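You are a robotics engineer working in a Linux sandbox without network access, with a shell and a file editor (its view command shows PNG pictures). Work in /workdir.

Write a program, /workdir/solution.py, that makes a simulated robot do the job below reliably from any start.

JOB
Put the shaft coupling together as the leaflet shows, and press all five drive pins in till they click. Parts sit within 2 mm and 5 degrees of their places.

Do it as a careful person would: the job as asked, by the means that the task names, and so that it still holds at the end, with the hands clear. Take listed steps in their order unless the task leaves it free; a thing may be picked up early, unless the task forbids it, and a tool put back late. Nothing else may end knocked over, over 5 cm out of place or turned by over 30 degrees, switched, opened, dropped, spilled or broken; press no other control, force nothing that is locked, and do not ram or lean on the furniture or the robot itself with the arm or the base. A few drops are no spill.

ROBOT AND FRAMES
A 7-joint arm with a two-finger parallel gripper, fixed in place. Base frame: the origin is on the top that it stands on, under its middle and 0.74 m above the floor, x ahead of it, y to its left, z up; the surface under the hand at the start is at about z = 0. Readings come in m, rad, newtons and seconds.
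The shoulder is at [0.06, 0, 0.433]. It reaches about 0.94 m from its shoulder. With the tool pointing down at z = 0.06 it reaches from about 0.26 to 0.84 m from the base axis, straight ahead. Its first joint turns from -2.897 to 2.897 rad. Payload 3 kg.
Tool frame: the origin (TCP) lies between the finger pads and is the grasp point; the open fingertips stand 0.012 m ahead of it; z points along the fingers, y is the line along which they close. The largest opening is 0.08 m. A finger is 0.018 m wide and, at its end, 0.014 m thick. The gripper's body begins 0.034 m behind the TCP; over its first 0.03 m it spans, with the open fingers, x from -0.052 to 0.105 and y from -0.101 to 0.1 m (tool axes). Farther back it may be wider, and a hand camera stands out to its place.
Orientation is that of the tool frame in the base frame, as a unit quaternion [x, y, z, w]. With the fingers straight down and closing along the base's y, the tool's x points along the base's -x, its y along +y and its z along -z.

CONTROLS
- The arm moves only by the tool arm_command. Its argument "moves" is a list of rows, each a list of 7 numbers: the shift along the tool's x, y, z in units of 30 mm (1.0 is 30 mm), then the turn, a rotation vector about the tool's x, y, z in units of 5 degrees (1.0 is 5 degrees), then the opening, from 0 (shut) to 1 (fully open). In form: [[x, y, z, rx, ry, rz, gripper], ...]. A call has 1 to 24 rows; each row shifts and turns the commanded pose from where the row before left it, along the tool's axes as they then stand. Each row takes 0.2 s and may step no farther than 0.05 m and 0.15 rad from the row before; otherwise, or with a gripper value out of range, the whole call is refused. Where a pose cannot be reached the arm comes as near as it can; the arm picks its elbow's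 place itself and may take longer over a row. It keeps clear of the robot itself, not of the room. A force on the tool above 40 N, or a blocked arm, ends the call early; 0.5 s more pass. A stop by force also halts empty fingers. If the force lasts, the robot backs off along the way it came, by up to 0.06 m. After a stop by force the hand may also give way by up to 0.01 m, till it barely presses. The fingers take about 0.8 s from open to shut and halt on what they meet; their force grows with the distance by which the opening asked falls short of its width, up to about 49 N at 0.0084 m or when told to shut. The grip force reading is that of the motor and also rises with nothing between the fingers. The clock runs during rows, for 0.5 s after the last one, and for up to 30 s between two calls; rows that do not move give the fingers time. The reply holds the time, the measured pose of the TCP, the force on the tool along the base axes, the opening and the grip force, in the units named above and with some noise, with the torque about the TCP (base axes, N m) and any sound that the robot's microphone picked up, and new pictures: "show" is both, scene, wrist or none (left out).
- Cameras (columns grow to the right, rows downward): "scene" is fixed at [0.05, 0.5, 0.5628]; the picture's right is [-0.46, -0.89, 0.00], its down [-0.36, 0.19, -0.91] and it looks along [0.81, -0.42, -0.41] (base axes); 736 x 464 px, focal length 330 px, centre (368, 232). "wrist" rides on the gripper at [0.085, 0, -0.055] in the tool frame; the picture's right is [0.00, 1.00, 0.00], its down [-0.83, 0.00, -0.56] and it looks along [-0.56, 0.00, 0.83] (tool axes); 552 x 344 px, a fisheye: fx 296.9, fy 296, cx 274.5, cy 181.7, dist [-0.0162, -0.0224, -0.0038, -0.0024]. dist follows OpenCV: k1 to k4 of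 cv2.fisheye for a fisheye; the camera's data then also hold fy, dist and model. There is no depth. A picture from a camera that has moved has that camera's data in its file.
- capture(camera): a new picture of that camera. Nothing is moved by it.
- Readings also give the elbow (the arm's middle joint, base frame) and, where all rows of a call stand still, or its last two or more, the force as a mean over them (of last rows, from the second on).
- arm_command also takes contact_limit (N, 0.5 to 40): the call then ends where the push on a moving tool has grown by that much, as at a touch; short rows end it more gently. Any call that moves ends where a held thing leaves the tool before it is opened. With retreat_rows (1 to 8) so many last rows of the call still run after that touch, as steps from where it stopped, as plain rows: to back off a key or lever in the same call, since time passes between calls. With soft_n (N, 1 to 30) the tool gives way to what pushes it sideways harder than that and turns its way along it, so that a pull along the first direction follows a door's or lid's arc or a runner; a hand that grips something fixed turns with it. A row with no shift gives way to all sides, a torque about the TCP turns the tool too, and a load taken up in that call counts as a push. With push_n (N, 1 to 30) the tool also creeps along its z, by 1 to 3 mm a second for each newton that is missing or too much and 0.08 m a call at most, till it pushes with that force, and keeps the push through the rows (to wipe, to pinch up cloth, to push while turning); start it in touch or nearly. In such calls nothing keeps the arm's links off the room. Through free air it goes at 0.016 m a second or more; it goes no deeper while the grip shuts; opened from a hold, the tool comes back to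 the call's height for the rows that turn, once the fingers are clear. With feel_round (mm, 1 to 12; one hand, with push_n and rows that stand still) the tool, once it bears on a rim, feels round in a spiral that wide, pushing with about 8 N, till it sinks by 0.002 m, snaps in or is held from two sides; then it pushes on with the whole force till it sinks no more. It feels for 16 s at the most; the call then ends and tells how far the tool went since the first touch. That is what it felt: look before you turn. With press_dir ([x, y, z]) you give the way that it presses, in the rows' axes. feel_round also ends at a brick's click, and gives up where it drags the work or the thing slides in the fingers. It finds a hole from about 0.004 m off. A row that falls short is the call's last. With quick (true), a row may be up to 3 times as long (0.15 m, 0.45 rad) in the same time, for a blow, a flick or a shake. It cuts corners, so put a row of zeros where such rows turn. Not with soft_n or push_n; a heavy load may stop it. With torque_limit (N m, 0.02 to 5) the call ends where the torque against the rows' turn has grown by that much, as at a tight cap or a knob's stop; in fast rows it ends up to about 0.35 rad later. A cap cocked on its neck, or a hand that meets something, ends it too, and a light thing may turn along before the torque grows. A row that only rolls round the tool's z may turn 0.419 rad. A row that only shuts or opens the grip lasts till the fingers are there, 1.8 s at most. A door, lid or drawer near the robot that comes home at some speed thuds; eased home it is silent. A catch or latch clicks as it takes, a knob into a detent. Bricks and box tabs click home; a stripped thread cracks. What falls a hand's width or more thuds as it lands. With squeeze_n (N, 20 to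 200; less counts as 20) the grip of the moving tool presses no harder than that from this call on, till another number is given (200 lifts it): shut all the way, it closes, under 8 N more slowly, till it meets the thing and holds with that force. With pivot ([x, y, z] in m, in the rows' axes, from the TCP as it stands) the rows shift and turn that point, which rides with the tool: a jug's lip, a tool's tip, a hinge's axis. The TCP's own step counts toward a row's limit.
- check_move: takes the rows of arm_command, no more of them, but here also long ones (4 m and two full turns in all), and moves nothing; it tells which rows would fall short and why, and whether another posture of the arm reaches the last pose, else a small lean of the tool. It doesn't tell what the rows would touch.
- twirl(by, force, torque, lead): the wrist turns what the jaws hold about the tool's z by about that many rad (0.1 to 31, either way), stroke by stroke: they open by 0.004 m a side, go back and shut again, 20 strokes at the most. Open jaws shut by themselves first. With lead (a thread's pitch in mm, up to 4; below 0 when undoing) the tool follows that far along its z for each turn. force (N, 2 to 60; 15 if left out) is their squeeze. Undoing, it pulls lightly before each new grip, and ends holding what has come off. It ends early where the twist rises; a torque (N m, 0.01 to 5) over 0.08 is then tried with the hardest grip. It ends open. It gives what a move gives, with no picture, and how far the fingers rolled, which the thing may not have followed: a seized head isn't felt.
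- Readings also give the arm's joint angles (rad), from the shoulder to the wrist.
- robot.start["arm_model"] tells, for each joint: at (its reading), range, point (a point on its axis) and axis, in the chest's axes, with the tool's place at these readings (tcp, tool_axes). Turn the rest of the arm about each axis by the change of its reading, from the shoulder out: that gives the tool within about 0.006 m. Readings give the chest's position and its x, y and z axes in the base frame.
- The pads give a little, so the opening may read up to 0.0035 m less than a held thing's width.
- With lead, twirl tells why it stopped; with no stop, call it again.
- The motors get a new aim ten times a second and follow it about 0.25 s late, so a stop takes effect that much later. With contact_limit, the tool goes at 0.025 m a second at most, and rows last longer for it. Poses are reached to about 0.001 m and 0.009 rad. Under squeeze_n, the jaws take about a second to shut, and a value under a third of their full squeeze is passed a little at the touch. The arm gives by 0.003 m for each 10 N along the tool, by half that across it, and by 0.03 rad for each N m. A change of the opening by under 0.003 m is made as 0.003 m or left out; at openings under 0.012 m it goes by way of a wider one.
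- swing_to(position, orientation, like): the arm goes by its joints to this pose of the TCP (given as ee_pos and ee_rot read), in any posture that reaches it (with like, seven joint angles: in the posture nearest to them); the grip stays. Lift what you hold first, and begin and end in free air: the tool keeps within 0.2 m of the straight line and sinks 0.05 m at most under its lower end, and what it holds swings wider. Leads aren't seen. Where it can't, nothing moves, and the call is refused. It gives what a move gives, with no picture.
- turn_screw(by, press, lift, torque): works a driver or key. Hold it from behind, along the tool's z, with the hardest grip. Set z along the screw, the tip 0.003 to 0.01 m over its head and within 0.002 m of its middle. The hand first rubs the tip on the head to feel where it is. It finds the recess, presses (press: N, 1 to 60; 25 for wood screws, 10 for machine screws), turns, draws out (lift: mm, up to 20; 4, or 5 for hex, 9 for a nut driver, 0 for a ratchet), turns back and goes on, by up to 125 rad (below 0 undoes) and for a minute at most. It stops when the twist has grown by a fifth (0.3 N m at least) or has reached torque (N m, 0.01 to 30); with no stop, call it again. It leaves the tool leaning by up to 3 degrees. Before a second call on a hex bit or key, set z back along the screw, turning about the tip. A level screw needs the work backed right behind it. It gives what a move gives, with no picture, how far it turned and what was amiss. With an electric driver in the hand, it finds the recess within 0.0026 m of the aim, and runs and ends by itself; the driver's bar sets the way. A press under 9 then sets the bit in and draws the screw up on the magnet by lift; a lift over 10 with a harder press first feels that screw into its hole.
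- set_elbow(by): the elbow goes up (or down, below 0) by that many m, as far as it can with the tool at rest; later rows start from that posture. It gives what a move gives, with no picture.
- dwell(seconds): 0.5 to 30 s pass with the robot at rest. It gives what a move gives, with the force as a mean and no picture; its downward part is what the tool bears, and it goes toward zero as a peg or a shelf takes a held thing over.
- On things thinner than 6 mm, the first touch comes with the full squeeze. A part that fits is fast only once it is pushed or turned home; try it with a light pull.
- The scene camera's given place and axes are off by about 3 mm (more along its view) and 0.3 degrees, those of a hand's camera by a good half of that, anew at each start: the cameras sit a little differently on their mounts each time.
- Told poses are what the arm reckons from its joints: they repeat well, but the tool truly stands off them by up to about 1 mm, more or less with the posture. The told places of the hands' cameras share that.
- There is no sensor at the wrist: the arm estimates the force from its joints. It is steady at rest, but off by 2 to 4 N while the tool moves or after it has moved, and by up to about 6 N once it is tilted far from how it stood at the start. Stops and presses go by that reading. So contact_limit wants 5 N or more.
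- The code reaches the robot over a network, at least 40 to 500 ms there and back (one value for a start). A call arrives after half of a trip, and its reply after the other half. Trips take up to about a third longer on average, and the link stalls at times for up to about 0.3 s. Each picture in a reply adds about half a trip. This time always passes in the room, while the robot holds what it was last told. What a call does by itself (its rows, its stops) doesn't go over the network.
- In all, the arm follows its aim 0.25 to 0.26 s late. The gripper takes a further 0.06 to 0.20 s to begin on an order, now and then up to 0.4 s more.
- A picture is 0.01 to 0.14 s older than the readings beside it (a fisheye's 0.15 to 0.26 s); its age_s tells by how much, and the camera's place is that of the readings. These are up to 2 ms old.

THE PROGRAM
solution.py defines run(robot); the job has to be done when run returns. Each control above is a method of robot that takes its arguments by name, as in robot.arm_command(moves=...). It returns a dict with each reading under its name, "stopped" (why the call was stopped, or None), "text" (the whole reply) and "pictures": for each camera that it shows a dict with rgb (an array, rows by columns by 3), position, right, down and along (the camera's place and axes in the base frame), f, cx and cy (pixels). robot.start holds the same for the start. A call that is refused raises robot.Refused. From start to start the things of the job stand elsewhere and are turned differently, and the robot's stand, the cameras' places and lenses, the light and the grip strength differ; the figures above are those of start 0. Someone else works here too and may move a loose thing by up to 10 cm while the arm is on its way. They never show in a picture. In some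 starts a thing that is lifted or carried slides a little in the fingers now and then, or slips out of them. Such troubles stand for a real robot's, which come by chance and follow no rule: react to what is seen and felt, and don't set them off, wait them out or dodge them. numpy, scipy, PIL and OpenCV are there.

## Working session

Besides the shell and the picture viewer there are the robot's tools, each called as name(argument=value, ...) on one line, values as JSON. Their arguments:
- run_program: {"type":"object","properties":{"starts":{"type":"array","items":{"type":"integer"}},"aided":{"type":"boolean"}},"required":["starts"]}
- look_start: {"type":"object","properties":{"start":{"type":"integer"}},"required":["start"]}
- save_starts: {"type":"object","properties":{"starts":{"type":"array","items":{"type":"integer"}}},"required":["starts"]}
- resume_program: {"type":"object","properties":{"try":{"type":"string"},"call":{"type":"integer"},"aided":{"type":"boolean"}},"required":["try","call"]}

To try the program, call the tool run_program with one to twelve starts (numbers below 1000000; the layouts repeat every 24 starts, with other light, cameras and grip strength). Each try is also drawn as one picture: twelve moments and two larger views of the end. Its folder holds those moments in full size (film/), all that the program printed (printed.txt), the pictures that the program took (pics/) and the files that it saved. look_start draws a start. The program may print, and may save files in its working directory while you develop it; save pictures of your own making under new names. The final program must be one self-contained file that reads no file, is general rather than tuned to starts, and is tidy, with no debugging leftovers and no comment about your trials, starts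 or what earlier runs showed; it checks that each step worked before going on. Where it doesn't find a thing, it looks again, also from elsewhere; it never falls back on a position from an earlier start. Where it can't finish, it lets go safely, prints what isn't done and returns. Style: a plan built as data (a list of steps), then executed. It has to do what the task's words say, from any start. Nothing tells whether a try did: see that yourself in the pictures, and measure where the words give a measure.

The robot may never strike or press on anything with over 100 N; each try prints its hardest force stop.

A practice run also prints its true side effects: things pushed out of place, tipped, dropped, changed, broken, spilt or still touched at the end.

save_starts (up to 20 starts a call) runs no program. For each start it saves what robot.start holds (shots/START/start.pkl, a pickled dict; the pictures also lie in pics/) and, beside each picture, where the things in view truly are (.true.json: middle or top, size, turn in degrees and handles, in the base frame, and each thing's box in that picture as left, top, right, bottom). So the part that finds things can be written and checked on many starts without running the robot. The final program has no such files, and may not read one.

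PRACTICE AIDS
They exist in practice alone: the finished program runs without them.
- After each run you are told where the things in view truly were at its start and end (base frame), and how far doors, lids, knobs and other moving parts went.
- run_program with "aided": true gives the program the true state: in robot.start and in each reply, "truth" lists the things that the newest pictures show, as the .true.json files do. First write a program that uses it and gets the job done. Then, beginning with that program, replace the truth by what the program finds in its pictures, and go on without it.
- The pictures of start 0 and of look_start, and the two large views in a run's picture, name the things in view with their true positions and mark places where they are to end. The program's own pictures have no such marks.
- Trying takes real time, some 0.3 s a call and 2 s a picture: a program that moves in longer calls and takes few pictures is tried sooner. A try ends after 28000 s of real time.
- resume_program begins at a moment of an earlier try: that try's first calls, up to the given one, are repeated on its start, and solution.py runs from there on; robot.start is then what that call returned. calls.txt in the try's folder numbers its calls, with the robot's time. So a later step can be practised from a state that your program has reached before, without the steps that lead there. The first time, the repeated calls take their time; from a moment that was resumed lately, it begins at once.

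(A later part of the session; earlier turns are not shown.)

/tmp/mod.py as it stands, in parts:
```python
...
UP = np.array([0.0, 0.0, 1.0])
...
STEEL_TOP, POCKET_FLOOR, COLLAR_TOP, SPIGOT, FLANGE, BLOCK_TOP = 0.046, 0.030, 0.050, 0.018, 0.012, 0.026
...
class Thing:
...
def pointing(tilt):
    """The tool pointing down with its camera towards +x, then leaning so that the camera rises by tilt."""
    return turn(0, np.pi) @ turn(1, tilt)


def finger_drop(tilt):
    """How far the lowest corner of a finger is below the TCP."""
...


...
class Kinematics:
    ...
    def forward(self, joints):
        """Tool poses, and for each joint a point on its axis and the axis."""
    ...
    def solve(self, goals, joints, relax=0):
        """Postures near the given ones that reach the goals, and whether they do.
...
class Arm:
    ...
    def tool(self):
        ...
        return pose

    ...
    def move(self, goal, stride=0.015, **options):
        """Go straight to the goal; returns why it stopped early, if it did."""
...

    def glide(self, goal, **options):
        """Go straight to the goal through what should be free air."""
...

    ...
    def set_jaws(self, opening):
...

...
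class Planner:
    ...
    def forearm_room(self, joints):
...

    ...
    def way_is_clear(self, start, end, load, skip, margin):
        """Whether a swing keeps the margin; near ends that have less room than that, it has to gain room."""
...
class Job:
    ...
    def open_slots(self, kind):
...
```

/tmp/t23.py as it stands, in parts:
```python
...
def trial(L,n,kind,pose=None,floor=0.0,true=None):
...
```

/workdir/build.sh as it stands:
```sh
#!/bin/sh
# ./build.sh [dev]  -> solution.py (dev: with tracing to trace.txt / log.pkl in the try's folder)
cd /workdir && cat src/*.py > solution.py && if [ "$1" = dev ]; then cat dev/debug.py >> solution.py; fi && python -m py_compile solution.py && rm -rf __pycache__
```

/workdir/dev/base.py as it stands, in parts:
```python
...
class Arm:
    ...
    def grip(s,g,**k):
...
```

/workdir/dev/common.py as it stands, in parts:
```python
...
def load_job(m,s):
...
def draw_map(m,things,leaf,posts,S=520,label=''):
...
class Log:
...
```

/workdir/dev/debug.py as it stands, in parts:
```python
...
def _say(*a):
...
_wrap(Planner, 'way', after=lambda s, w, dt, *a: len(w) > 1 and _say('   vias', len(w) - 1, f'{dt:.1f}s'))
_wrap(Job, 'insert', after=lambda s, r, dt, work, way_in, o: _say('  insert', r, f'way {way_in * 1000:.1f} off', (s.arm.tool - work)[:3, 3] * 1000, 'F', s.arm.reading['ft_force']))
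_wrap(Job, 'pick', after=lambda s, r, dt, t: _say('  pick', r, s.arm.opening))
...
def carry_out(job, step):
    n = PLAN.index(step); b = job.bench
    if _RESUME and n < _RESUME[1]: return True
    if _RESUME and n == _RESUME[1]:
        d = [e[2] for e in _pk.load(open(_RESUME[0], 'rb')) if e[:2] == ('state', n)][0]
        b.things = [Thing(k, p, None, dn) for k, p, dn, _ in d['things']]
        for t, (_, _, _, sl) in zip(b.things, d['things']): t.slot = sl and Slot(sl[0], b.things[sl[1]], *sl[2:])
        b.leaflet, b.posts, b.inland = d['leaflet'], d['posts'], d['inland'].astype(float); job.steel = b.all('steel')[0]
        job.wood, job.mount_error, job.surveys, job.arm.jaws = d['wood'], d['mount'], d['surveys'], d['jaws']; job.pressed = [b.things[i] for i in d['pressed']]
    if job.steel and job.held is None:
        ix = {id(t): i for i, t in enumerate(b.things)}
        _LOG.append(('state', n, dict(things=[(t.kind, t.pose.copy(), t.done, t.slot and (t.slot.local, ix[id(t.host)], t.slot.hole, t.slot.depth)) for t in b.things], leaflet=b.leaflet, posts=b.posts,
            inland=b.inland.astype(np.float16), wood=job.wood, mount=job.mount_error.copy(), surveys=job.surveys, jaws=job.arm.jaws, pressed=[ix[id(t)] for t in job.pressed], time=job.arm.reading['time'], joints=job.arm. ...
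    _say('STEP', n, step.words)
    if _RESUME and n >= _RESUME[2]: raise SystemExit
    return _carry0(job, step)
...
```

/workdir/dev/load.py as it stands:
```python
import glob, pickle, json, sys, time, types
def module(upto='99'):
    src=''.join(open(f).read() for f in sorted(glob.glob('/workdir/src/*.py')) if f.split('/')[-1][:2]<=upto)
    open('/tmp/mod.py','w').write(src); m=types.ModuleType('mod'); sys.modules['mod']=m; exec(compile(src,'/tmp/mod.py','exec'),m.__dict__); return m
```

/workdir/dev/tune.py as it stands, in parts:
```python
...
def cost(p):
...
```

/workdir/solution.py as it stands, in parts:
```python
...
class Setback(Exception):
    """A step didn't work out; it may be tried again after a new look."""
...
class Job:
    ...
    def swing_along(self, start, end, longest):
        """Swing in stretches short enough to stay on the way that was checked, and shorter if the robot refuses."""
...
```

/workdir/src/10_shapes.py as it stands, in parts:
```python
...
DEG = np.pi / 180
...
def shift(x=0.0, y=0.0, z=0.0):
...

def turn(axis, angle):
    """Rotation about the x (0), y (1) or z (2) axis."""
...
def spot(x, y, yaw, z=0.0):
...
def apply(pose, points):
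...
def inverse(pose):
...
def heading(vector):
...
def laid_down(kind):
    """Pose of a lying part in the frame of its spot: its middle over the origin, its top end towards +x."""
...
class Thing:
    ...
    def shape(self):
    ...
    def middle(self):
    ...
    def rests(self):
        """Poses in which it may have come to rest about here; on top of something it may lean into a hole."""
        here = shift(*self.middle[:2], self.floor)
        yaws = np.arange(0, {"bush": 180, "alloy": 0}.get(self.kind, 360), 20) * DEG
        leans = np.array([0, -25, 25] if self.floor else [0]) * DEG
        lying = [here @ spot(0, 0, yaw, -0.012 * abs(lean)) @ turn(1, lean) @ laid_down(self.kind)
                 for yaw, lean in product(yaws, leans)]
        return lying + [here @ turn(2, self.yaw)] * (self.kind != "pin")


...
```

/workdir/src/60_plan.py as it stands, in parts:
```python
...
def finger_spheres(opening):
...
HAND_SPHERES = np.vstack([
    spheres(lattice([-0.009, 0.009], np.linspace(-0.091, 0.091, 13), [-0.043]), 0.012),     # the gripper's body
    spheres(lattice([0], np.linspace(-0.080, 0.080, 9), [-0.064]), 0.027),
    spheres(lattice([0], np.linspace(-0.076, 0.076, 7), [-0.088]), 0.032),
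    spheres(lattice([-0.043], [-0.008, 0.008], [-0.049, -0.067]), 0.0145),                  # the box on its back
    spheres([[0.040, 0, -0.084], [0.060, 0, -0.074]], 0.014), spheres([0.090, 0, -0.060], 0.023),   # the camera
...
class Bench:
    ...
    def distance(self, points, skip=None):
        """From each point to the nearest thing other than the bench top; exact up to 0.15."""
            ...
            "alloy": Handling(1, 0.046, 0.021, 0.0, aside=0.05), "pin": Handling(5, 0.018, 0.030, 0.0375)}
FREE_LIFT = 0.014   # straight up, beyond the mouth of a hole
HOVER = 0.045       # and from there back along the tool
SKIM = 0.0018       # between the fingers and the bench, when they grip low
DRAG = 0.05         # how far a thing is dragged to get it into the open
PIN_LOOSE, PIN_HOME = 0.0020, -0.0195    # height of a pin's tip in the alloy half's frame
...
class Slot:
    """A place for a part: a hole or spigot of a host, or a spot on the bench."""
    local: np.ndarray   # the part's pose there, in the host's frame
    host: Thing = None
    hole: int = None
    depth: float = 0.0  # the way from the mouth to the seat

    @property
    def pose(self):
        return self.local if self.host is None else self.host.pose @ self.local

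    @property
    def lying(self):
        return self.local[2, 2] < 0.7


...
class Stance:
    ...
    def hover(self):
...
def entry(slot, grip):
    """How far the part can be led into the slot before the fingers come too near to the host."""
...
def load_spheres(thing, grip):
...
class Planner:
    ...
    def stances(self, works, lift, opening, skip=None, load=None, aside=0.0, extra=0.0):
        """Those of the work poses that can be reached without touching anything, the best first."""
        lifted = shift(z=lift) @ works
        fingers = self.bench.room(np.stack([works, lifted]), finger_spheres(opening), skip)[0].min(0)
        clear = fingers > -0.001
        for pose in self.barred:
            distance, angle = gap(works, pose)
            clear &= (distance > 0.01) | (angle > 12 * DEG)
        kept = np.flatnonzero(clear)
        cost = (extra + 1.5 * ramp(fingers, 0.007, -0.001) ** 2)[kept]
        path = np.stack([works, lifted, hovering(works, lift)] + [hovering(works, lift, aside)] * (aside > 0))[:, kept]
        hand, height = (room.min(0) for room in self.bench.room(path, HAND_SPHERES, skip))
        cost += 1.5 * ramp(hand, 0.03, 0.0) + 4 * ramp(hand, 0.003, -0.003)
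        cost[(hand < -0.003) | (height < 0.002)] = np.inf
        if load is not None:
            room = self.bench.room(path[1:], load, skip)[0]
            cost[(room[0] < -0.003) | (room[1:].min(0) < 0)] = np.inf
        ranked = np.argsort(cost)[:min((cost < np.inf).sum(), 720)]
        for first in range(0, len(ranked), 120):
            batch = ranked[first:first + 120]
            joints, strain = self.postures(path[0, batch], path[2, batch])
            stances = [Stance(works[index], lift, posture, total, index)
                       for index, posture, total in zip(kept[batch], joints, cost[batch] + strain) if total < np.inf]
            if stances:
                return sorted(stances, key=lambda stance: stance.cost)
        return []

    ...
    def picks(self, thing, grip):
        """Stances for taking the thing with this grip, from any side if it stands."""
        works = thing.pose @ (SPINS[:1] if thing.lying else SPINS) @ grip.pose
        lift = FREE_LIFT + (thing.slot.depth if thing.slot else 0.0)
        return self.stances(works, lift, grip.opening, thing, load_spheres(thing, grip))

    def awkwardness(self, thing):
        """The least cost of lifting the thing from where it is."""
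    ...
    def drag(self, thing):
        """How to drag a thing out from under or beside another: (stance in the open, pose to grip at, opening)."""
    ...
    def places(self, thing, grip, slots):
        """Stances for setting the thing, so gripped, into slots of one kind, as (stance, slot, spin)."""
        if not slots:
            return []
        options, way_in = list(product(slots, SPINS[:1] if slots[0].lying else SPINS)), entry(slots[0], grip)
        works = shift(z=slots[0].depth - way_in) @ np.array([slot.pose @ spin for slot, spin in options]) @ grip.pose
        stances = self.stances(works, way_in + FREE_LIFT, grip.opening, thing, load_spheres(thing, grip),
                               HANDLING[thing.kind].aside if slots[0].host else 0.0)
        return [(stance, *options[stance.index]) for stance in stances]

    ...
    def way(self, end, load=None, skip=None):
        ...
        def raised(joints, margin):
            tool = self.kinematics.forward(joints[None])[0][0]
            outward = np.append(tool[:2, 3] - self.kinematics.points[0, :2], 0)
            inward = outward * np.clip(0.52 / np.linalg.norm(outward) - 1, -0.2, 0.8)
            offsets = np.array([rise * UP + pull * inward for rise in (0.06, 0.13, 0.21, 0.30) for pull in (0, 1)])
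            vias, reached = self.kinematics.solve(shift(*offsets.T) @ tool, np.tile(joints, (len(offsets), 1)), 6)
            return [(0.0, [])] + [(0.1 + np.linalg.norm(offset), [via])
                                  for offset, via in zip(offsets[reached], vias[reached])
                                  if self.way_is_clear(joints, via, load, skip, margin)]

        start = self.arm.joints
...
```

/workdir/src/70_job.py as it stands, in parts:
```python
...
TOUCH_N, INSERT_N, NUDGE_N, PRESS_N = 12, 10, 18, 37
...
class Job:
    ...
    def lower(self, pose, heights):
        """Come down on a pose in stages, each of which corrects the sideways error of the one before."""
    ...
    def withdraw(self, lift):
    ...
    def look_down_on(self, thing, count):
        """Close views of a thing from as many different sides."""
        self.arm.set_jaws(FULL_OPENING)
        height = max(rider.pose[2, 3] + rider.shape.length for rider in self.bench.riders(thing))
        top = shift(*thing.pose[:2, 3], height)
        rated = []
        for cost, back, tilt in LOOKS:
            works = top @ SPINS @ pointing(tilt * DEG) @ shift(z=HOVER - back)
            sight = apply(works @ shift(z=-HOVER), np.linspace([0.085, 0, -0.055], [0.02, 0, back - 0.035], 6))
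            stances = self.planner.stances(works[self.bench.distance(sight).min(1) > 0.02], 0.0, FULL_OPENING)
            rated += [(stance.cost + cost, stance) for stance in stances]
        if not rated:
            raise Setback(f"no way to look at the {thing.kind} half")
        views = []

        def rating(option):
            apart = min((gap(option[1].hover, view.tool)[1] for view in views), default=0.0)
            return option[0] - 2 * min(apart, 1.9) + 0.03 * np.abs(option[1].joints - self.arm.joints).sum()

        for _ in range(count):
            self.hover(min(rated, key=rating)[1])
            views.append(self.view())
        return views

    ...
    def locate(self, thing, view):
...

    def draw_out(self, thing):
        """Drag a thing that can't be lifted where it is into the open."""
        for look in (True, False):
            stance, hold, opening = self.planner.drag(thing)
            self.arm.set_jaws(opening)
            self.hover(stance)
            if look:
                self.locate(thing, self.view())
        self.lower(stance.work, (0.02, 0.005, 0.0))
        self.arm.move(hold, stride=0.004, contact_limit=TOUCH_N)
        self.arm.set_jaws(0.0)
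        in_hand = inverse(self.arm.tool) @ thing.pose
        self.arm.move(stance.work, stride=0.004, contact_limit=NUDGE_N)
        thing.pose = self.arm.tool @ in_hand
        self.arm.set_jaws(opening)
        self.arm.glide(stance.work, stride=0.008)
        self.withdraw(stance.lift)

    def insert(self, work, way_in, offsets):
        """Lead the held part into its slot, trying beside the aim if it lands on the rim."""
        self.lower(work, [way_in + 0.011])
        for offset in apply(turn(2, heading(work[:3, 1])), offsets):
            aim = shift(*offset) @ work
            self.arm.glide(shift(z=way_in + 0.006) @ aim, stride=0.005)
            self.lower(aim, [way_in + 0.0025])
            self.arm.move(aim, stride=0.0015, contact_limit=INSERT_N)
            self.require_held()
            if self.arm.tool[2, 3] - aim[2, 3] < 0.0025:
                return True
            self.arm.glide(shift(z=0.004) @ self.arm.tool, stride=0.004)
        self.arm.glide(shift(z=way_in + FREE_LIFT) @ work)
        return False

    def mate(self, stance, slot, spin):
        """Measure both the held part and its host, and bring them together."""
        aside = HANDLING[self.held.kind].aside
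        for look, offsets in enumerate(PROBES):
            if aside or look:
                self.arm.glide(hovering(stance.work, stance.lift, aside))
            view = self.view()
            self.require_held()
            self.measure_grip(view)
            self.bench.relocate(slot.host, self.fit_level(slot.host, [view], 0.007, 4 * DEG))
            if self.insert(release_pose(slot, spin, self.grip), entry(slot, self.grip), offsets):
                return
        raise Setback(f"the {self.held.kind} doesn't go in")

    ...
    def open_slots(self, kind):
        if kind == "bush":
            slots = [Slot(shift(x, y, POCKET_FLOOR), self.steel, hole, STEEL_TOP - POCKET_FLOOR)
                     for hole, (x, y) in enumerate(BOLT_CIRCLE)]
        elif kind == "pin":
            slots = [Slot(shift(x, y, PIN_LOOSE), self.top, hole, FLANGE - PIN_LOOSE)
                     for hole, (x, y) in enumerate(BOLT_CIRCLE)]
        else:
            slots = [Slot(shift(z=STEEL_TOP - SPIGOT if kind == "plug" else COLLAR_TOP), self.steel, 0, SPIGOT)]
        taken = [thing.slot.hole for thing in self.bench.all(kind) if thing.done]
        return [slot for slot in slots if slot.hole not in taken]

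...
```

```bash
cd /workdir && grep -h "tilts 35" runs/0{13,21}*/trace.txt | wc -l; python - <<'EOF'
p='src/10_shapes.py'; s=open(p).read()
s=s.replace('''    @property
    def lying(self):
        return self.pose[2, 2] < 0.7
''','''    @property
    def lying(self):
        return abs(self.pose[2, 2]) < 0.7

    @property
    def on_its_head(self):
        return self.pose[2, 2] <= -0.7
''')
s=s.replace('''        return lying + [here @ turn(2, self.yaw)] * (self.kind != "pin")
''','''        upright = shift(z=self.shape.length) @ turn(0, np.pi) if self.kind == "pin" else turn(2, self.yaw)
        return lying + [here @ upright]
''')
open(p,'w').write(s)
p='src/60_plan.py'; s=open(p).read()
s=s.replace('''            room = self.bench.room(path[1:], load, skip)[0]
            cost[(room[0] < -0.003) | (room[1:].min(0) < 0)] = np.inf
''','''            slant = np.concatenate([np.linspace(path[1], end, 8) for end in path[2:]])
            room = self.bench.room(slant, load, skip)[0]
            cost[room.min(0) < np.clip(room[0] - 0.001, -0.003, 0.002)] = np.inf
''')
open(p,'w').write(s)
p='src/70_job.py'; s=open(p).read()
s=s.replace("self.lower(work, [way_in + 0.011])","self.lower(work, [way_in + FREE_LIFT])")
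s=s.replace('''no way to look at the {thing.kind} half"''','''no way to look at the {thing.kind}"''')
a=s.index("    def draw_out("); b=s.index("    def insert(")
s=s[:a]+'''    def draw_out(self, thing):
        """Have a close look at a thing that can't be lifted where it is, and drag it into the open if that is so."""
        self.locate(thing, self.look_down_on(thing, 1)[0])
        if self.planner.awkwardness(thing) < np.inf:
            return
        stance, hold, opening = self.planner.drag(thing)
        self.arm.set_jaws(opening)
        self.hover(stance)
        self.lower(stance.work, (0.02, 0.005, 0.0))
        self.arm.move(hold, stride=0.004, contact_limit=TOUCH_N)
        self.arm.set_jaws(0.0)
        in_hand = inverse(self.arm.tool) @ thing.pose
        self.arm.move(stance.work, stride=0.004, contact_limit=NUDGE_N)
        thing.pose = self.arm.tool @ in_hand
        self.arm.set_jaws(opening)
        if thing.on_its_head:   # a finger pushes it over
            self.arm.glide(shift(z=0.025) @ self.arm.tool, stride=0.008)
            self.arm.move(self.arm.tool @ shift(y=opening / 2 + 0.012), stride=0.004, contact_limit=TOUCH_N)
            thing.pose = spot(*self.arm.tool[:2, 3], heading(-hold[:3, 1])) @ laid_down(thing.kind)
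        self.withdraw(stance.lift)

'''+s[b:]
open(p,'w').write(s)
EOF
cd dev && export OMP_NUM_THREADS=1 && cat > /tmp/t25.py <<'EOF'
exec(open('/tmp/t23.py').read().split("L=Log(m,'023_start30')")[0])
L=Log(m,'023_start45')
j,t=trial(L,100,'bush',shift(.599,.031),0,[0.599,0.028,0.011])
skin=apply(t.pose,t.shape.skin())
tilt, short = np.array(list(product(np.array([45, 30, 15]) * DEG, (0.0, 0.005, 0.010)))).T
for a in range(20,170,10):
    frame=spot(*t.middle[:2],a*DEG); opening = 2 * np.abs(apply(inverse(frame), skin)[:, 1]).max() + 0.008
    way = frame @ shift(-(short + np.linspace(0, DRAG, 5)[:, None]), 0, SKIM + finger_drop(tilt)) @ pointing(tilt)
    f,h=[j.bench.room(way,b,t)[0].min(0)*1000 for b in (finger_spheres(opening),HAND_SPHERES)]
    print(a,round(opening*1000),f.round(),h.round(),round(j.bench.distance(skin - DRAG * frame[:3, 0], t).min()*1000),len(j.planner.stances(way[-1],FREE_LIFT,opening,t)))
cv2.imwrite('/workdir/pics/a.png',draw_map(m,[(t.kind,t.pose) for t in j.bench.things],j.bench.leaflet,j.bench.posts,S=700))
EOF
python /tmp/t25.py
```

```text
17
100 bush [0.51, 0.79] err [ 0.57  0.84 -0.01] axis [-0.68 -0.74  0.  ] 1.1s
20 37 [-11. -11. -11.  -7.  -7.  -7. -11. -11.  -9.] [-13.  -8.  -4.  -8.  -8.  -8.  -7.  -7.  -4.] 16 0
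30 35 [ -9. -11. -11.  -7.  -7.  -7.  -9.  -6.  -8.] [-7. -7. -6. -8. -4. -1. -3. -3. -2.] 12 0
40 32 [ -7. -10. -11.  -7.  -7.  -7.  -6.  -6.  -6.] [-18. -17. -19.  -3.  -3.  -3.  -2.   0.   2.] 9 0
50 31 [-7. -5. -9. -7. -7. -7. -6. -6. -4.] [-20. -20. -20.  -3.  -3.  -3.   2.   2.   2.] 8 2
60 34 [-3. -5. -5. -7. -4. -5. -6. -4. -4.] [-20. -20. -20.  -4.  -3.  -4.  -1.  -1.  -2.] 9 2
70 36 [ -3.  -6. -10.  -3.  -5.  -7.  -4.  -4.  -5.] [-20. -20. -20. -14. -15. -13.  -8. -10. -12.] 11 0
80 37 [ -6. -10. -11.  -5.  -7.  -7.  -4.  -4.  -8.] [-27. -29. -27. -17. -20. -23. -10. -12. -15.] 15 0
90 38 [-11. -11. -11.  -7.  -7.  -7.  -4.  -4.  -6.] [-34. -38. -40. -17. -20. -24.  -9. -12. -15.] 20 0
100 37 [ -9. -11. -11.  -7.  -7.  -7.  -4.  -4.  -4.] [-47. -50. -48. -18. -21. -25.  -5.  -8. -12.] 26 0
110 36 [-4. -6. -9. -4. -6. -7. -3. -4. -4.] [-50. -53. -57. -18. -22. -26.   0.  -4.  -7.] 29 0
120 34 [ 1.  2.  1. -2.  3.  1. -4. -1.  1.] [-57. -56. -57. -18. -23. -27.  -4.  -8. -12.] 27 0
130 31 [-4.  1.  3. -7. -3.  2. -6. -4. -2.] [-79. -83. -84. -22. -26. -31.  -5.  -9. -14.] 26 0
140 29 [-7. -6. -1. -7. -7. -5. -8. -6. -6.] [-78. -82. -87. -21. -26. -30.  -5.  -9. -14.] 26 0
150 32 [-7. -7. -7. -7. -7. -7. -6. -8. -6.] [-72. -76. -80. -17. -21. -25.  -3.  -7. -11.] 27 0
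160 35 [ -7.  -7.  -7.  -7.  -7.  -7. -11.  -6.  -6.] [-61. -65. -68. -19. -22. -26.  -5.  -3.  -6.] 30 2
```

```bash
cd /workdir/dev && export OMP_NUM_THREADS=1; (timeout 570 python t_plan.py $(seq 24 35) > /tmp/o1.txt 2>&1 &) ; sleep 1; timeout 565 python t_plan.py $(seq 36 47) > /tmp/o2.txt 2>&1; sleep 5; cat /tmp/o1.txt /tmp/o2.txt | sed -E 's/ p:0\.[0-9]\+0\.[0-9]\/-?[0-9]+(v[0-9]+)?/ ./g' | cut -c1-260
```

```text
24  p>H:1.0+0.2/45v01 . p>B43:0.4+0.0/-15v01 p>H:0.2+0.4/45v11 . p>B43:0.4+0.0/7v10 p>H:0.3+0.6/45v11 . p>B43:0.7+0.0/0 p>B18:0.0+0.0/0 p>B18:0.0+0.0/-0 p>B18:0.0+0.0/0 p>B18:0.0+0.0/-0 p>B18:0.0+0.0/0 p>B18:0.0+0.0/0 p>B18:0.0+0.0/-0 p>B18:0.0+0.0/0 p>B18:0.0
25  a:1.8+0.5/45v01 p>H:0.3+0.2/45v10 . p>B18:0.6+0.0/-0 p>H:0.1+0.7/45v10 . p>B43:0.3+0.0/38 p>H:0.2+0.5/45 . p>B43:0.4+0.0/7v10 . p>B12:1.7+0.0/-0v10 . 76s
26  . p:1.9+0.7/45v11 . p>B18:0.8+0.0/-0 . p>B18:0.2+0.1/15v10 . 50s
27  b:0.4+0.9/-25 p>B12:0.3+0.0/7v10 p:0.5+1.3/45 p>B18:0.7+0.0/7 p:0.4+1.3/45 p:2.1+0.4/45v10 p>B12:0.3+0.0/0 . p>B43:0.5+0.0/0v10 . 50s
28  p:0.5+1.3/45v11 p:1.0+1.4/45v11 p>B12:0.6+0.0/0v10 p:0.4+1.0/45v02 p>B18:0.1+0.1/38v11 . p>B12:0.8+0.0/-0v20 . 40s
29  p:0.6+1.5/45v01 p>B18:0.1+0.1/30 p:0.5+1.3/45 p>B12:1.2+0.0/0v11 . p>B43:0.3+0.1/7 . p>B43:1.4+0.0/7v20 . 37s
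30  b:1.6+0.9/-15v01 p>H:0.7+0.2/45v11 . p>H:0.6+0.5/45 . p:0.4+2.4/45v11 p>B18:0.5+0.0/0v10 . p>B18:0.7+0.0/-0v10 . 38s
31  p:0.1+1.6/35 p>B43:0.5+0.0/7v10 . p>B12:0.6+0.0/0v20 . p:1.9+0.2/35v11 p>B43:0.7+0.0/-0 . 38s
32  p:0.4+1.4/35v11 p>B18:0.2+0.0/0v11 p:0.5+1.2/45 p>B18:0.5+0.1/7 . p>B43:1.4+0.0/-0 . p>B12:1.5+0.0/-7v10 . 41s
36  p:0.8+1.4/35v11 p:1.2+1.3/45v11 p:1.1+0.5/35v10 p>B43:0.4+0.0/7 . p>B43:1.8+0.1/7v10 . 66s
37  b:1.9+1.4/30v01 p>H:0.4+0.3/45v10 . p:1.0+1.8/45v12 p>B18:0.6+0.0/0v11 p:0.4+1.0/45v01 p>B43:0.5+0.0/-0 . p>B43:0.6+0.0/7v10 . 69s
38  b:0.8+1.4/30 p>H:0.2+0.1/45v10 . p>H:0.3+0.1/35v01 . p>B43:0.6+0.2/-15 p>H:0.4+0.7/45 . p:1.2+0.9/35v11 p>B18:0.8+0.0/0v11 . 78s
39  b:0.2+1.5/30 p>H:1.1+0.0/35 . p>B18:0.7+0.0/-0 p>H:0.4+0.3/45 p:1.3+1.0/30 p>B18:0.1+0.0/0 p>H:0.0+0.3/45v10 . p>B18:0.3+0.0/-0 p>H:0.5+0.3/45 . p>B18:1.1+0.0/0 p:0.0+3.0/35 87s
40  p>B18:0.3+0.0/-0 p:0.3+1.3/45v02 p>B12:0.1+0.1/30v10 p:0.4+1.2/45v02 p:2.2+1.0/45v11 p>B43:0.9+0.0/0v10 . p>B18:1.7+0.0/-0v22 . 97s
41  p>B18:0.6+0.0/0v10 p:0.1+1.9/45v02 p>B12:1.0+0.1/7v20 p:0.4+1.6/45v01 p>B18:0.7+0.0/-0v10 p:0.1+1.2/45v11 p>B18:0.9+0.0/-0 . p>B12:0.6+0.0/0 . 37s
42  b:0.1+1.3/30 p>H:0.4+0.0/45v11 . p>B12:0.0+0.0/0 p>H:0.1+0.0/45v10 . p>B18:0.6+0.0/0v11 p>H:0.1+0.1/45v10 . p>B18:0.7+0.0/0 p:0.4+2.2/45v01 p>B43:1.4+0.0/-0v10 . 52s
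43  b:2.2+1.0/-25v01 p>H:0.3+0.2/35 . p>B12:1.0+0.1/15v01 p>H:0.6+0.2/45v11 . p>B18:0.2+0.0/0 p:0.1+1.9/35v01 p>B18:0.0+0.0/0 p:0.4+1.1/45v01 p>B18:1.1+0.1/-7v10 . 52s
```

```bash
cd /workdir && python - <<'EOF'
p='src/60_plan.py'; s=open(p).read()
s=s.replace('''    depth: float = 0.0  # the way from the mouth to the seat
''','''    depth: float = 0.0  # the way from the mouth to the seat
    lift: float = FREE_LIFT     # and from the mouth straight up, till the part is clear of the host
''')
s=s.replace("FREE_LIFT = 0.014   # straight up, beyond the mouth of a hole","FREE_LIFT = 0.014   # straight up from the bench or the mouth of a hole\nHUB_LIFT = 0.032    # the same beside the alloy half's hub")
s=s.replace("lift = FREE_LIFT + (thing.slot.depth if thing.slot else 0.0)","lift = thing.slot.depth + thing.slot.lift if thing.slot else FREE_LIFT")
s=s.replace("stances = self.stances(works, way_in + FREE_LIFT, grip.opening","stances = self.stances(works, way_in + slots[0].lift, grip.opening")
open(p,'w').write(s)
p='src/70_job.py'; s=open(p).read()
s=s.replace("self.top, hole, FLANGE - PIN_LOOSE)","self.top, hole, FLANGE - PIN_LOOSE, HUB_LIFT)")
s=s.replace("def insert(self, work, way_in, offsets):","def insert(self, work, way_in, lift, offsets):")
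s=s.replace("self.lower(work, [way_in + FREE_LIFT])","self.lower(work, [lift])")
s=s.replace("self.arm.glide(shift(z=way_in + FREE_LIFT) @ work)\n        return False","self.arm.glide(shift(z=lift) @ work)\n        return False")
s=s.replace("entry(slot, self.grip), offsets):","entry(slot, self.grip), stance.lift, offsets):")
open(p,'w').write(s)
p='dev/debug.py'; s=open(p).read()
s=s.replace("work, way_in, o: _say('  insert'","work, way_in, *o: _say('  insert'").replace("t.slot.hole, t.slot.depth))","t.slot.hole, t.slot.depth, t.slot.lift))")
open(p,'w').write(s)
EOF
cd dev; export OMP_NUM_THREADS=1; (python t_plan.py $(seq 24 35) > /tmp/o1.txt 2>&1 &) ; sleep 1; python t_plan.py $(seq 36 47) > /tmp/o2.txt 2>&1; while pgrep -f t_plan.py >/dev/null; do sleep 3; done; cat /tmp/o1.txt /tmp/o2.txt | sed -E 's/v[0-9]+//g; s/ p:0\.[0-9]\+0\.[0-9]\/-?[0-9]+/ ./g; s/ p>(B|H)[0-9]*:[01]\.[0-9]\+0\.[0-9]\/-?[0-9]+/ \1/g' | cut -c1-200
```

```text
Still running in the background as job /tmp/bash_jobs.1000/7c96f23f89ba (pid 6687).
```

```bash
cat /tmp/bash_jobs.1000/7c96f23f89ba/stdout /tmp/bash_jobs.1000/7c96f23f89ba/stderr
```

```text
24  H . B p:0.2+2.5/45 B p:0.3+2.2/45 B . B . 43s
25  a:1.8+0.5/45 H . B p:0.1+2.3/45 B . B . B . 42s
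26  . p:1.9+0.8/45 . B . B . 50s
27  b:0.4+0.9/-25 B p:0.5+1.5/45 B p:0.4+1.3/45 p:2.1+0.4/45 B . B . 51s
28  p:0.5+1.5/45 p:1.0+1.3/45 B p:0.4+1.0/45 B . B . 39s
29  p:0.6+1.9/45 B p:0.2+1.4/45 B . B . B . 38s
30  b:1.6+0.9/-15 H . H . p:0.7+2.7/45 B p:0.1+2.2/45 B . 42s
31  p:0.1+1.8/35 B . B . p:1.9+0.2/35 B . 59s
32  H . B p:0.5+2.1/45 B p:0.4+1.4/45 B . B . 74s
33  B p:0.4+1.0/45 B . B . B . B . 69s
34  p:1.1+1.4/35 B p:0.4+1.4/45 B . B . B . 68s
NOWAY [-0.76  0.8  -0.02  1.97  0.62  1.09  0.29] [-0.76  0.8  -0.02  1.97  0.62  1.09  0.29] [ 1.36  0.52  0.26  2.11 -0.66  1.16 -3.48]
35  B p:0.0+2.0/45 B p:0.1+1.2/45 p:1.8+0.4/45 p:1.8+0.1/35 B . 126s
36  H . p:1.0+1.0/35 p:1.2+0.3/45 B . B . 38s
37  b:1.9+1.4/30 p:0.4+2.4/45 p:1.0+1.9/45 B p:0.4+1.0/45 B . B . 38s
38  b:0.8+1.4/30 p:0.2+2.0/45 p:0.3+1.0/35 p:1.0+0.4/35 B . B . 40s
39  b:0.2+1.5/30 H . B p:0.4+2.0/45 B . B . B . 52s
40  H . B p:0.4+1.4/45 p:2.2+1.0/45 B . B . 81s
41  B p:0.1+2.1/45 B p:0.3+1.6/45 B p:0.1+1.2/45 B . B . 39s
42  b:0.1+1.3/30 H . B p:0.1+2.0/45 p:1.3+0.8/45 p:1.8+0.1/35 B . 57s
43  b:2.2+1.0/-25 p:0.3+2.1/35 B p:0.6+2.2/45 B p:0.1+1.1/45 B . B . 89s
44  b:0.3+1.1/30 p:1.0+1.4/35 B p:0.1+1.4/45 p:2.2+0.3/35 p:2.8+0.1/45 B . 86s
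45  p:0.3+1.1/45 p:0.8+1.1/45 p:1.2+0.9/45 p:1.8+0.3/45 p>B43:3.8+0.0/7 . 56s
46  b:3.5+1.5/45 B p:0.5+1.6/45 B . B . B . B . 167s
47  a>B46:0.1+0.0/45 B H . B p:0.4+2.0/45 B . B . B . 113s
```

```bash
cd /workdir/dev && export OMP_NUM_THREADS=1 && cat > /tmp/t26.py <<'EOF'
import sys; sys.path.insert(0,'/workdir/dev')
from common import *
m=module('70'); globals().update(m.__dict__)
j=load_job(m,35); P=j.planner; K=P.kinematics
j.bench.things=[t for t in j.bench.things if t.kind not in('bush','plug','alloy')]+[Thing('alloy',j.open_slots('alloy')[0].pose)]
a=np.array([-0.76,0.8,-0.02,1.97,0.62,1.09,0.29]); b=np.array([1.36,0.52,0.26,2.11,-0.66,1.16,-3.48])
j.arm.reading=dict(j.arm.reading,opening=0.028); j.arm.reading['joint angles']=a
body=np.vstack([finger_spheres(.028),HAND_SPHERES])
def prof(a,b):
    q=np.linspace(a,b,16); T=K.forward(q)[0]; r,h=j.bench.room(T,body); return (np.minimum.reduce([r,h,P.forearm_room(q)])*1000).round()
print(K.forward(np.array([a,b]))[0][:,:3,3], j.bench.leaflet[:3,3], heading(j.bench.leaflet[:3,0])/DEG); print(prof(a,b))
V=[]
for joints in (a,b):
    tool=K.forward(joints[None])[0][0]; outward=np.append(tool[:2,3]-K.points[0,:2],0); inward=outward*np.clip(0.52/np.linalg.norm(outward)-1,-0.2,0.8)
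    offsets=np.array([rise*UP+pull*inward for rise in (0.06,0.13,0.21,0.30) for pull in (0,1)])
    vias,reached=K.solve(shift(*offsets.T)@tool,np.tile(joints,(8,1)),6); print(reached,[P.way_is_clear(joints,v,None,None,0.003) for v in vias]); V.append(vias)
print(prof(V[0][-1],V[1][-1]))
EOF
python /tmp/t26.py
```

```text
[[ 0.44 -0.26  0.06]
 [ 0.11  0.47  0.17]] [0.48 0.3  0.  ] -0.2013661475752157
[ 44.  -9. -36. -30.  47.  -3. -60. -61. -19.  14.  46.  72.  43.  38.  49.  78.]
[ True  True  True  True  True  True  True  True] [True, True, True, True, True, True, True, True]
[False False False False False False False False] [True, True, True, True, True, True, True, True]
[80. 80. 80. 80. 80. 80. 80. 80. 80. 80. 80. 80. 80. 80. 80. 80.]
```

```bash
cd /workdir && python - <<'EOF'
p='src/60_plan.py'; s=open(p).read()
s=s.replace('''            return [(0.0, [])] + [(0.1 + np.linalg.norm(offset), [via])
                                  for offset, via in zip(offsets[reached], vias[reached])
                                  if self.way_is_clear(joints, via, load, skip, margin)]
''','''            costs = np.linalg.norm(offsets, axis=1) + np.where(reached, 0.1, 0.5)
            return [(0.0, [])] + [(cost, [via]) for cost, via in zip(costs, vias)
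                                  if self.way_is_clear(joints, via, load, skip, margin)]
''')
open(p,'w').write(s)
EOF
cat > dev/faults2.py <<'EOF'

# ===== dev only: let go at a random point of the carry, to practise the recovery =====
_RNG = []; _place0 = Job.place
def _place(self, stance, slot, spin):
    if not _RNG: _RNG.append(np.random.default_rng(int(abs(self.steel.pose[0, 3]) * 1e6)))
    rng = _RNG[0]; kind = self.held.kind
    if slot.host is None or rng.random() > {'bush': .25, 'plug': .5, 'alloy': .4, 'pin': .3}[kind]: return _place0(self, stance, slot, spin)
    way = [self.arm.joints] + self.planner.way(stance.joints, load_spheres(self.held, self.grip), self.held)
    u = rng.uniform(0.3, 1.0) * (len(way) - 1); i = int(u)
    for q in way[1:i + 1] + [way[i] + (u - i) * (way[i + 1] - way[i])]: self.swing_along(self.arm.joints, q, 1.1)
    _say('FAULT', kind, self.arm.tool[:3, 3], 'from coupling', round(float(np.linalg.norm((self.arm.tool - self.steel.pose)[:2, 3])), 3))
    self.arm.set_jaws(self.grip.opening + 0.01); self.arm.set_jaws(0.0)
    raise Setback('dropped on purpose')
Job.place = _place
EOF
./build.sh dev && cat dev/faults2.py >> solution.py
```

```text
(no output)
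```

run_program(starts=[24,35,33,40,41,44], aided=true)

```text
start 24: the program ran to its end; ended at 1095 s after 566 calls; force stops 0; side effects: none; picture: runs/025_start24/film.png
truly, at the start (base frame, m): steel coupling half middle [0.753, 0.28, 0.023], turned 139.0 degrees; centring plug middle [0.27, -0.181, 0.02], turned 89.0 degrees; alloy coupling half middle [0.312, 0.0, 0.019], turned -111.0 degrees; buffer bush middle [0.377, 0.093, 0.01], turned -165.0 degrees; buffer bush middle [0.705, 0.443, 0.01], turned 36.0 degrees; buffer bush middle [0.503, 0.343, 0.01], turned -159.0 degrees; buffer bush middle [0.749, 0.121, 0.01], turned 23.0 degrees; buffer bush middle [0.668, 0.185, 0.01], turned 114.0 degrees; drive pin middle [0.757, 0.055, 0.008], turned -41.0 degrees; drive pin middle [0.435, 0.027, 0.008], turned 176.0 degrees; drive pin middle [0.538, -0.159, 0.008], turned -60.0 degrees; drive pin middle [0.506, -0.062, 0.008], turned -65.0 degrees; drive pin middle [0.482, -0.222, 0.008], turned 24.0 degrees; pin block middle [0.502, -0.127, 0.013], turned -134.0 degrees; shaft coupling leaflet middle [0.803, -0.084, 0.133], turned -136.0 degrees; rust guard aerosol can middle [0.439, -0.509, 0.095], turned -155.0 degrees
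truly, at the end (base frame, m): steel coupling half middle [0.753, 0.28, 0.023], turned 138.0 degrees; centring plug middle [0.753, 0.28, 0.048], turned 35.0 degrees; alloy coupling half middle [0.753, 0.28, 0.069], turned 138.0 degrees; drive pin middle [0.792, 0.276, 0.052], turned -30.0 degrees; drive pin middle [0.761, 0.241, 0.052], turned 52.0 degrees; drive pin middle [0.718, 0.26, 0.052], turned -121.0 degrees; drive pin middle [0.769, 0.317, 0.052], turned -109.0 degrees; drive pin middle [0.723, 0.307, 0.052], turned 149.0 degrees; shaft coupling leaflet middle [0.803, -0.084, 0.133], turned -136.0 degrees; paint marker middle [1.122, 0.219, 0.007], turned -160.0 degrees
put the plug into the bore: dropped on purpose
set pin 1 into its hole: dropped on purpose
The coupling is assembled and all five pins have clicked.

start 35: the program ran to its end; ended at 2431 s after 1055 calls; force stops 1, the hardest at 40 N; side effects: none; picture: runs/025_start35/film.png
truly, at the start (base frame, m): steel coupling half middle [0.179, 0.431, 0.023], turned 89.0 degrees; centring plug middle [0.316, 0.288, 0.02], turned -56.0 degrees; alloy coupling half middle [0.232, 0.115, 0.019], turned 38.0 degrees; buffer bush middle [0.31, 0.459, 0.01], turned -143.0 degrees; buffer bush middle [0.365, 0.374, 0.01], turned -75.0 degrees; buffer bush middle [0.295, 0.61, 0.01], turned -106.0 degrees; buffer bush middle [0.4, 0.27, 0.01], turned 174.0 degrees; buffer bush middle [0.185, 0.653, 0.01], turned -139.0 degrees; drive pin middle [0.419, 0.452, 0.008], turned 150.0 degrees; drive pin middle [0.349, -0.083, 0.008], turned -19.0 degrees; drive pin middle [0.137, 0.272, 0.008], turned -177.0 degrees; drive pin middle [0.446, 0.356, 0.008], turned 34.0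 degrees; drive pin middle [0.47, -0.056, 0.008], turned 54.0 degrees
truly, at the end (base frame, m): steel coupling half middle [0.18, 0.431, 0.023], turned 88.0 degrees; centring plug middle [0.179, 0.431, 0.048], turned 171.0 degrees; alloy coupling half middle [0.18, 0.431, 0.069], turned 89.0 degrees; buffer bush middle [0.181, 0.471, 0.04], turned -46.0 degrees; drive pin middle [0.142, 0.444, 0.052], turned 15.0 degrees; drive pin middle [0.476, 0.095, 0.018], turned 65.0 degrees; drive pin middle [0.218, 0.442, 0.052], turned 88.0 degrees; drive pin middle [0.155, 0.399, 0.052], turned 132.0 degrees; drive pin middle [0.202, 0.398, 0.052], turned -43.0 degrees
put bush 5 into a pocket: dropped on purpose
put the plug into the bore: dropped on purpose
put the plug into the bore: dropped on purpose
set pin 1 into its hole: dropped on purpose
set pin 2 into its hole: the arm was stopped: the held thing left the tool; the commanded pose is now the measured one
set pin 2 into its hole: the arm was stopped: stopped in row 2: the held thing left the tool; the commanded pose is now the measured one
set pin 3 into its hole: dropped on purpose
set pin 4 into its hole: dropped on purpose
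set pin 4 into its hole: dropped on purpose
set pin 5 into its hole: no way to get hold of the pin
set pin 5 into its hole: no way to get hold of the pin
set pin 5 into its hole: no pin in sight
set pin 5 into its hole: no way to get hold of the pin
set pin 5 into its hole: the pin isn't where it was
set pin 5 into its hole: no pin in sight
Not done: set pin 5 into its hole; press pin 5 till it clicks; move clear

start 33: the program ran to its end; ended at 1325 s after 502 calls; force stops 0; side effects: none; picture: runs/025_start33/film.png
truly, at the start (base frame, m): steel coupling half middle [0.474, 0.268, 0.023], turned 86.0 degrees; centring plug middle [0.605, 0.179, 0.02], turned -47.0 degrees; alloy coupling half middle [0.868, 0.127, 0.019], turned -114.0 degrees; buffer bush middle [0.411, 0.377, 0.01], turned -46.0 degrees; buffer bush middle [0.209, 0.212, 0.01], turned 22.0 degrees; buffer bush middle [0.305, -0.018, 0.01], turned 77.0 degrees; buffer bush middle [0.213, 0.335, 0.01], turned -97.0 degrees; buffer bush middle [0.277, 0.133, 0.01], turned -153.0 degrees; drive pin middle [0.488, 0.131, 0.008], turned -140.0 degrees; drive pin middle [0.723, 0.188, 0.008], turned -38.0 degrees; drive pin middle [0.627, 0.384, 0.008], turned 84.0 degrees; drive pin middle [0.621, 0.305, 0.008], turned -70.0 degrees; drive pin middle [0.747, 0.267, 0.008], turned 47.0 degrees; shaft coupling leaflet middle [0.469, 0.517, 0.133], turned -1.0 degrees; pin block middle [0.762, 0.345, 0.013], turned 4.0 degrees
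truly, at the end (base frame, m): steel coupling half middle [0.474, 0.268, 0.023], turned 86.0 degrees; centring plug middle [0.474, 0.268, 0.048], turned -94.0 degrees; alloy coupling half middle [0.613, 0.34, 0.026], turned 154.0 degrees; buffer bush middle [0.477, 0.307, 0.04], turned -60.0 degrees; buffer bush middle [0.448, 0.237, 0.04], turned -109.0 degrees; buffer bush middle [0.495, 0.234, 0.04], turned 102.0 degrees; buffer bush middle [0.437, 0.283, 0.04], turned -127.0 degrees; buffer bush middle [0.513, 0.277, 0.04], turned -158.0 degrees; drive pin middle [0.488, 0.131, 0.008], turned -140.0 degrees; drive pin middle [0.723, 0.188, 0.008], turned -38.0 degrees; drive pin middle [0.625, 0.32, 0.008], turned 8.0 degrees; drive pin middle [0.747, 0.267, 0.008], turned 47.0 degrees; shaft coupling leaflet middle [0.469, 0.517, 0.133], turned -1.0 degrees; pin block middle [0.775, 0.347, 0.013], turned 4.0 degrees
put the plug into the bore: dropped on purpose
put the plug into the bore: dropped on purpose
put the plug into the bore: dropped on purpose
put the plug into the bore: the arm was stopped: stopped in row 4: the held thing left the tool; the commanded pose is now the measured one
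put the alloy half on, keyway over keyway: dropped on purpose
put the alloy half on, keyway over keyway: no alloy in sight
put the alloy half on, keyway over keyway: no alloy in sight
put the alloy half on, keyway over keyway: the alloy isn't where it was
put the alloy half on, keyway over keyway: no alloy in sight
put the alloy half on, keyway over keyway: no alloy in sight
Not done: put the alloy half on, keyway over keyway; set pin 1 into its hole; press pin 1 till it clicks; set pin 2 into its hole; press pin 2 till it clicks; set pin 3 into its hole; press pin 3 till it clicks; set pin 4 into its hole; press pin 4 till it clicks; set pin 5 into its hole; press pin 5 till it clicks; move clear

start 40: the program ran to its end; ended at 895 s after 335 calls; force stops 0; side effects: none; picture: runs/025_start40/film.png
truly, at the start (base frame, m): steel coupling half middle [0.434, 0.06, 0.023], turned -49.0 degrees; centring plug middle [0.646, 0.05, 0.02], turned 140.0 degrees; alloy coupling half middle [0.266, -0.112, 0.019], turned 138.0 degrees; buffer bush middle [0.458, -0.072, 0.01], turned 45.0 degrees; buffer bush middle [0.791, 0.156, 0.01], turned 60.0 degrees; buffer bush middle [0.554, 0.093, 0.01], turned -151.0 degrees; buffer bush middle [0.574, 0.329, 0.01], turned -134.0 degrees; buffer bush middle [0.692, 0.267, 0.01], turned 67.0 degrees; drive pin middle [0.516, -0.176, 0.008], turned -7.0 degrees; drive pin middle [0.506, 0.139, 0.008], turned 124.0 degrees; drive pin middle [0.373, -0.072, 0.008], turned -6.0 degrees; drive pin middle [0.535, -0.111, 0.008], turned -92.0 degrees; drive pin middle [0.332, 0.019, 0.008], turned 0.0 degrees
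truly, at the end (base frame, m): steel coupling half middle [0.434, 0.06, 0.023], turned -49.0 degrees; centring plug middle [0.646, 0.05, 0.02], turned 140.0 degrees; alloy coupling half middle [0.266, -0.112, 0.019], turned 138.0 degrees; buffer bush middle [0.413, 0.026, 0.04], turned 86.0 degrees; buffer bush middle [0.433, 0.062, 0.01], turned -140.0 degrees; buffer bush middle [0.46, 0.029, 0.04], turned -159.0 degrees; buffer bush middle [0.47, 0.075, 0.04], turned -158.0 degrees; buffer bush middle [0.43, 0.1, 0.04], turned -41.0 degrees; drive pin middle [0.516, -0.176, 0.008], turned -7.0 degrees; drive pin middle [0.506, 0.139, 0.008], turned 124.0 degrees; drive pin middle [0.373, -0.072, 0.008], turned -6.0 degrees; drive pin middle [0.535, -0.111, 0.008], turned -92.0 degrees; drive pin middle [0.332, 0.019, 0.008], turned 0.0 degrees; pin block middle [0.383, -0.241, 0.013], turned -138.0 degrees; shaft coupling leaflet middle [0.677, -0.212, 0.133], turned -136.0 degrees
put bush 3 into a pocket: dropped on purpose
put bush 5 into a pocket: dropped on purpose
put bush 5 into a pocket: no bush in sight
put bush 5 into a pocket: no bush in sight
put bush 5 into a pocket: no bush in sight
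put bush 5 into a pocket: no bush in sight
put bush 5 into a pocket: no bush in sight
Not done: put bush 5 into a pocket; put the plug into the bore; put the alloy half on, keyway over keyway; set pin 1 into its hole; press pin 1 till it clicks; set pin 2 into its hole; press pin 2 till it clicks; set pin 3 into its hole; press pin 3 till it clicks; set pin 4 into its hole; press pin 4 till it clicks; set pin 5 into its hole; press pin 5 till it clicks; move clear

start 41: the program ran to its end; ended at 1288 s after 437 calls; force stops 0; side effects: none; picture: runs/025_start41/film.png
truly, at the start (base frame, m): steel coupling half middle [0.399, 0.384, 0.023], turned 9.0 degrees; centring plug middle [0.167, 0.331, 0.02], turned 13.0 degrees; alloy coupling half middle [0.246, 0.131, 0.019], turned 99.0 degrees; buffer bush middle [0.303, 0.643, 0.01], turned -86.0 degrees; buffer bush middle [0.403, 0.725, 0.01], turned 109.0 degrees; buffer bush middle [0.2, 0.488, 0.01], turned 124.0 degrees; buffer bush middle [0.446, 0.536, 0.01], turned -82.0 degrees; buffer bush middle [0.266, 0.366, 0.01], turned 24.0 degrees; drive pin middle [0.337, 0.01, 0.008], turned -92.0 degrees; drive pin middle [0.39, -0.017, 0.008], turned -92.0 degrees; drive pin middle [0.507, 0.004, 0.008], turned -64.0 degrees; drive pin middle [0.315, 0.25, 0.008], turned -166.0 degrees; drive pin middle [0.497, 0.134, 0.008], turned -37.0 degrees; shaft coupling leaflet middle [0.614, 0.506, 0.133], turned -86.0 degrees; pin block middle [0.43, 0.16, 0.013], turned -90.0 degrees
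truly, at the end (base frame, m): steel coupling half middle [0.399, 0.384, 0.023], turned 8.0 degrees; centring plug middle [0.4, 0.384, 0.048], turned 10.0 degrees; alloy coupling half middle [0.494, 0.353, 0.043], turned -33.0 degrees; buffer bush middle [0.417, 0.348, 0.04], turned -107.0 degrees; buffer bush middle [0.371, 0.356, 0.04], turned 80.0 degrees; buffer bush middle [0.406, 0.423, 0.04], turned 90.0 degrees; buffer bush middle [0.439, 0.39, 0.04], turned -95.0 degrees; buffer bush middle [0.364, 0.403, 0.04], turned 12.0 degrees; drive pin middle [0.337, 0.01, 0.008], turned -92.0 degrees; drive pin middle [0.39, -0.017, 0.008], turned -92.0 degrees; drive pin middle [0.507, 0.004, 0.008], turned -64.0 degrees; drive pin middle [0.315, 0.25, 0.008], turned -166.0 degrees; drive pin middle [0.497, 0.134, 0.008], turned -37.0 degrees; shaft coupling leaflet middle [0.62, 0.508, 0.133], turned -84.0 degrees; pin block middle [0.43, 0.154, 0.013], turned -90.0 degrees
put bush 1 into a pocket: dropped on purpose
put bush 5 into a pocket: dropped on purpose
put the alloy half on, keyway over keyway: dropped on purpose
put the alloy half on, keyway over keyway: no alloy in sight
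put the alloy half on, keyway over keyway: no alloy in sight
put the alloy half on, keyway over keyway: no alloy in sight
put the alloy half on, keyway over keyway: no alloy in sight
put the alloy half on, keyway over keyway: no alloy in sight
Not done: put the alloy half on, keyway over keyway; set pin 1 into its hole; press pin 1 till it clicks; set pin 2 into its hole; press pin 2 till it clicks; set pin 3 into its hole; press pin 3 till it clicks; set pin 4 into its hole; press pin 4 till it clicks; set pin 5 into its hole; press pin 5 till it clicks; move clear

start 44: the program ran to its end; ended at 1402 s after 606 calls; force stops 0; side effects: none; picture: runs/025_start44/film.png
truly, at the start (base frame, m): steel coupling half middle [0.276, 0.472, 0.023], turned 83.0 degrees; centring plug middle [0.26, 0.261, 0.02], turned -163.0 degrees; alloy coupling half middle [0.211, 0.086, 0.019], turned 170.0 degrees; buffer bush middle [0.28, 0.346, 0.01], turned 59.0 degrees; buffer bush middle [0.328, 0.761, 0.01], turned 87.0 degrees; buffer bush middle [0.266, 0.725, 0.01], turned 56.0 degrees; buffer bush middle [0.461, 0.677, 0.01], turned -87.0 degrees; buffer bush middle [0.352, 0.615, 0.01], turned 126.0 degrees; drive pin middle [0.455, 0.467, 0.008], turned 65.0 degrees; drive pin middle [0.464, 0.422, 0.008], turned -31.0 degrees; drive pin middle [0.464, 0.389, 0.008], turned 58.0 degrees; drive pin middle [0.319, 0.187, 0.008], turned -96.0 degrees; drive pin middle [0.414, 0.41, 0.008], turned 179.0 degrees
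truly, at the end (base frame, m): steel coupling half middle [0.275, 0.471, 0.023], turned 84.0 degrees; centring plug middle [0.116, 0.565, 0.02], turned -75.0 degrees; alloy coupling half middle [0.211, 0.086, 0.019], turned 170.0 degrees; buffer bush middle [0.296, 0.436, 0.04], turned 64.0 degrees; buffer bush middle [0.249, 0.441, 0.04], turned -10.0 degrees; buffer bush middle [0.239, 0.486, 0.04], turned -16.0 degrees; buffer bush middle [0.314, 0.479, 0.04], turned -65.0 degrees; buffer bush middle [0.279, 0.51, 0.04], turned 141.0 degrees; drive pin middle [0.455, 0.467, 0.008], turned 65.0 degrees; drive pin middle [0.464, 0.422, 0.008], turned -31.0 degrees; drive pin middle [0.464, 0.389, 0.008], turned 58.0 degrees; drive pin middle [0.319, 0.187, 0.008], turned -96.0 degrees; drive pin middle [0.414, 0.41, 0.008], turned 179.0 degrees
put bush 2 into a pocket: dropped on purpose
put bush 2 into a pocket: dropped on purpose
put bush 3 into a pocket: dropped on purpose
put the plug into the bore: dropped on purpose
put the plug into the bore: the plug doesn't go in
put the plug into the bore: dropped on purpose
put the plug into the bore: dropped on purpose
put the plug into the bore: dropped on purpose
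put the plug into the bore: the arm was stopped: stopped in row 4: the held thing left the tool; the commanded pose is now the measured one
Not done: put the plug into the bore; put the alloy half on, keyway over keyway; set pin 1 into its hole; press pin 1 till it clicks; set pin 2 into its hole; press pin 2 till it clicks; set pin 3 into its hole; press pin 3 till it clicks; set pin 4 into its hole; press pin 4 till it clicks; set pin 5 into its hole; press pin 5 till it clicks; move clear
```

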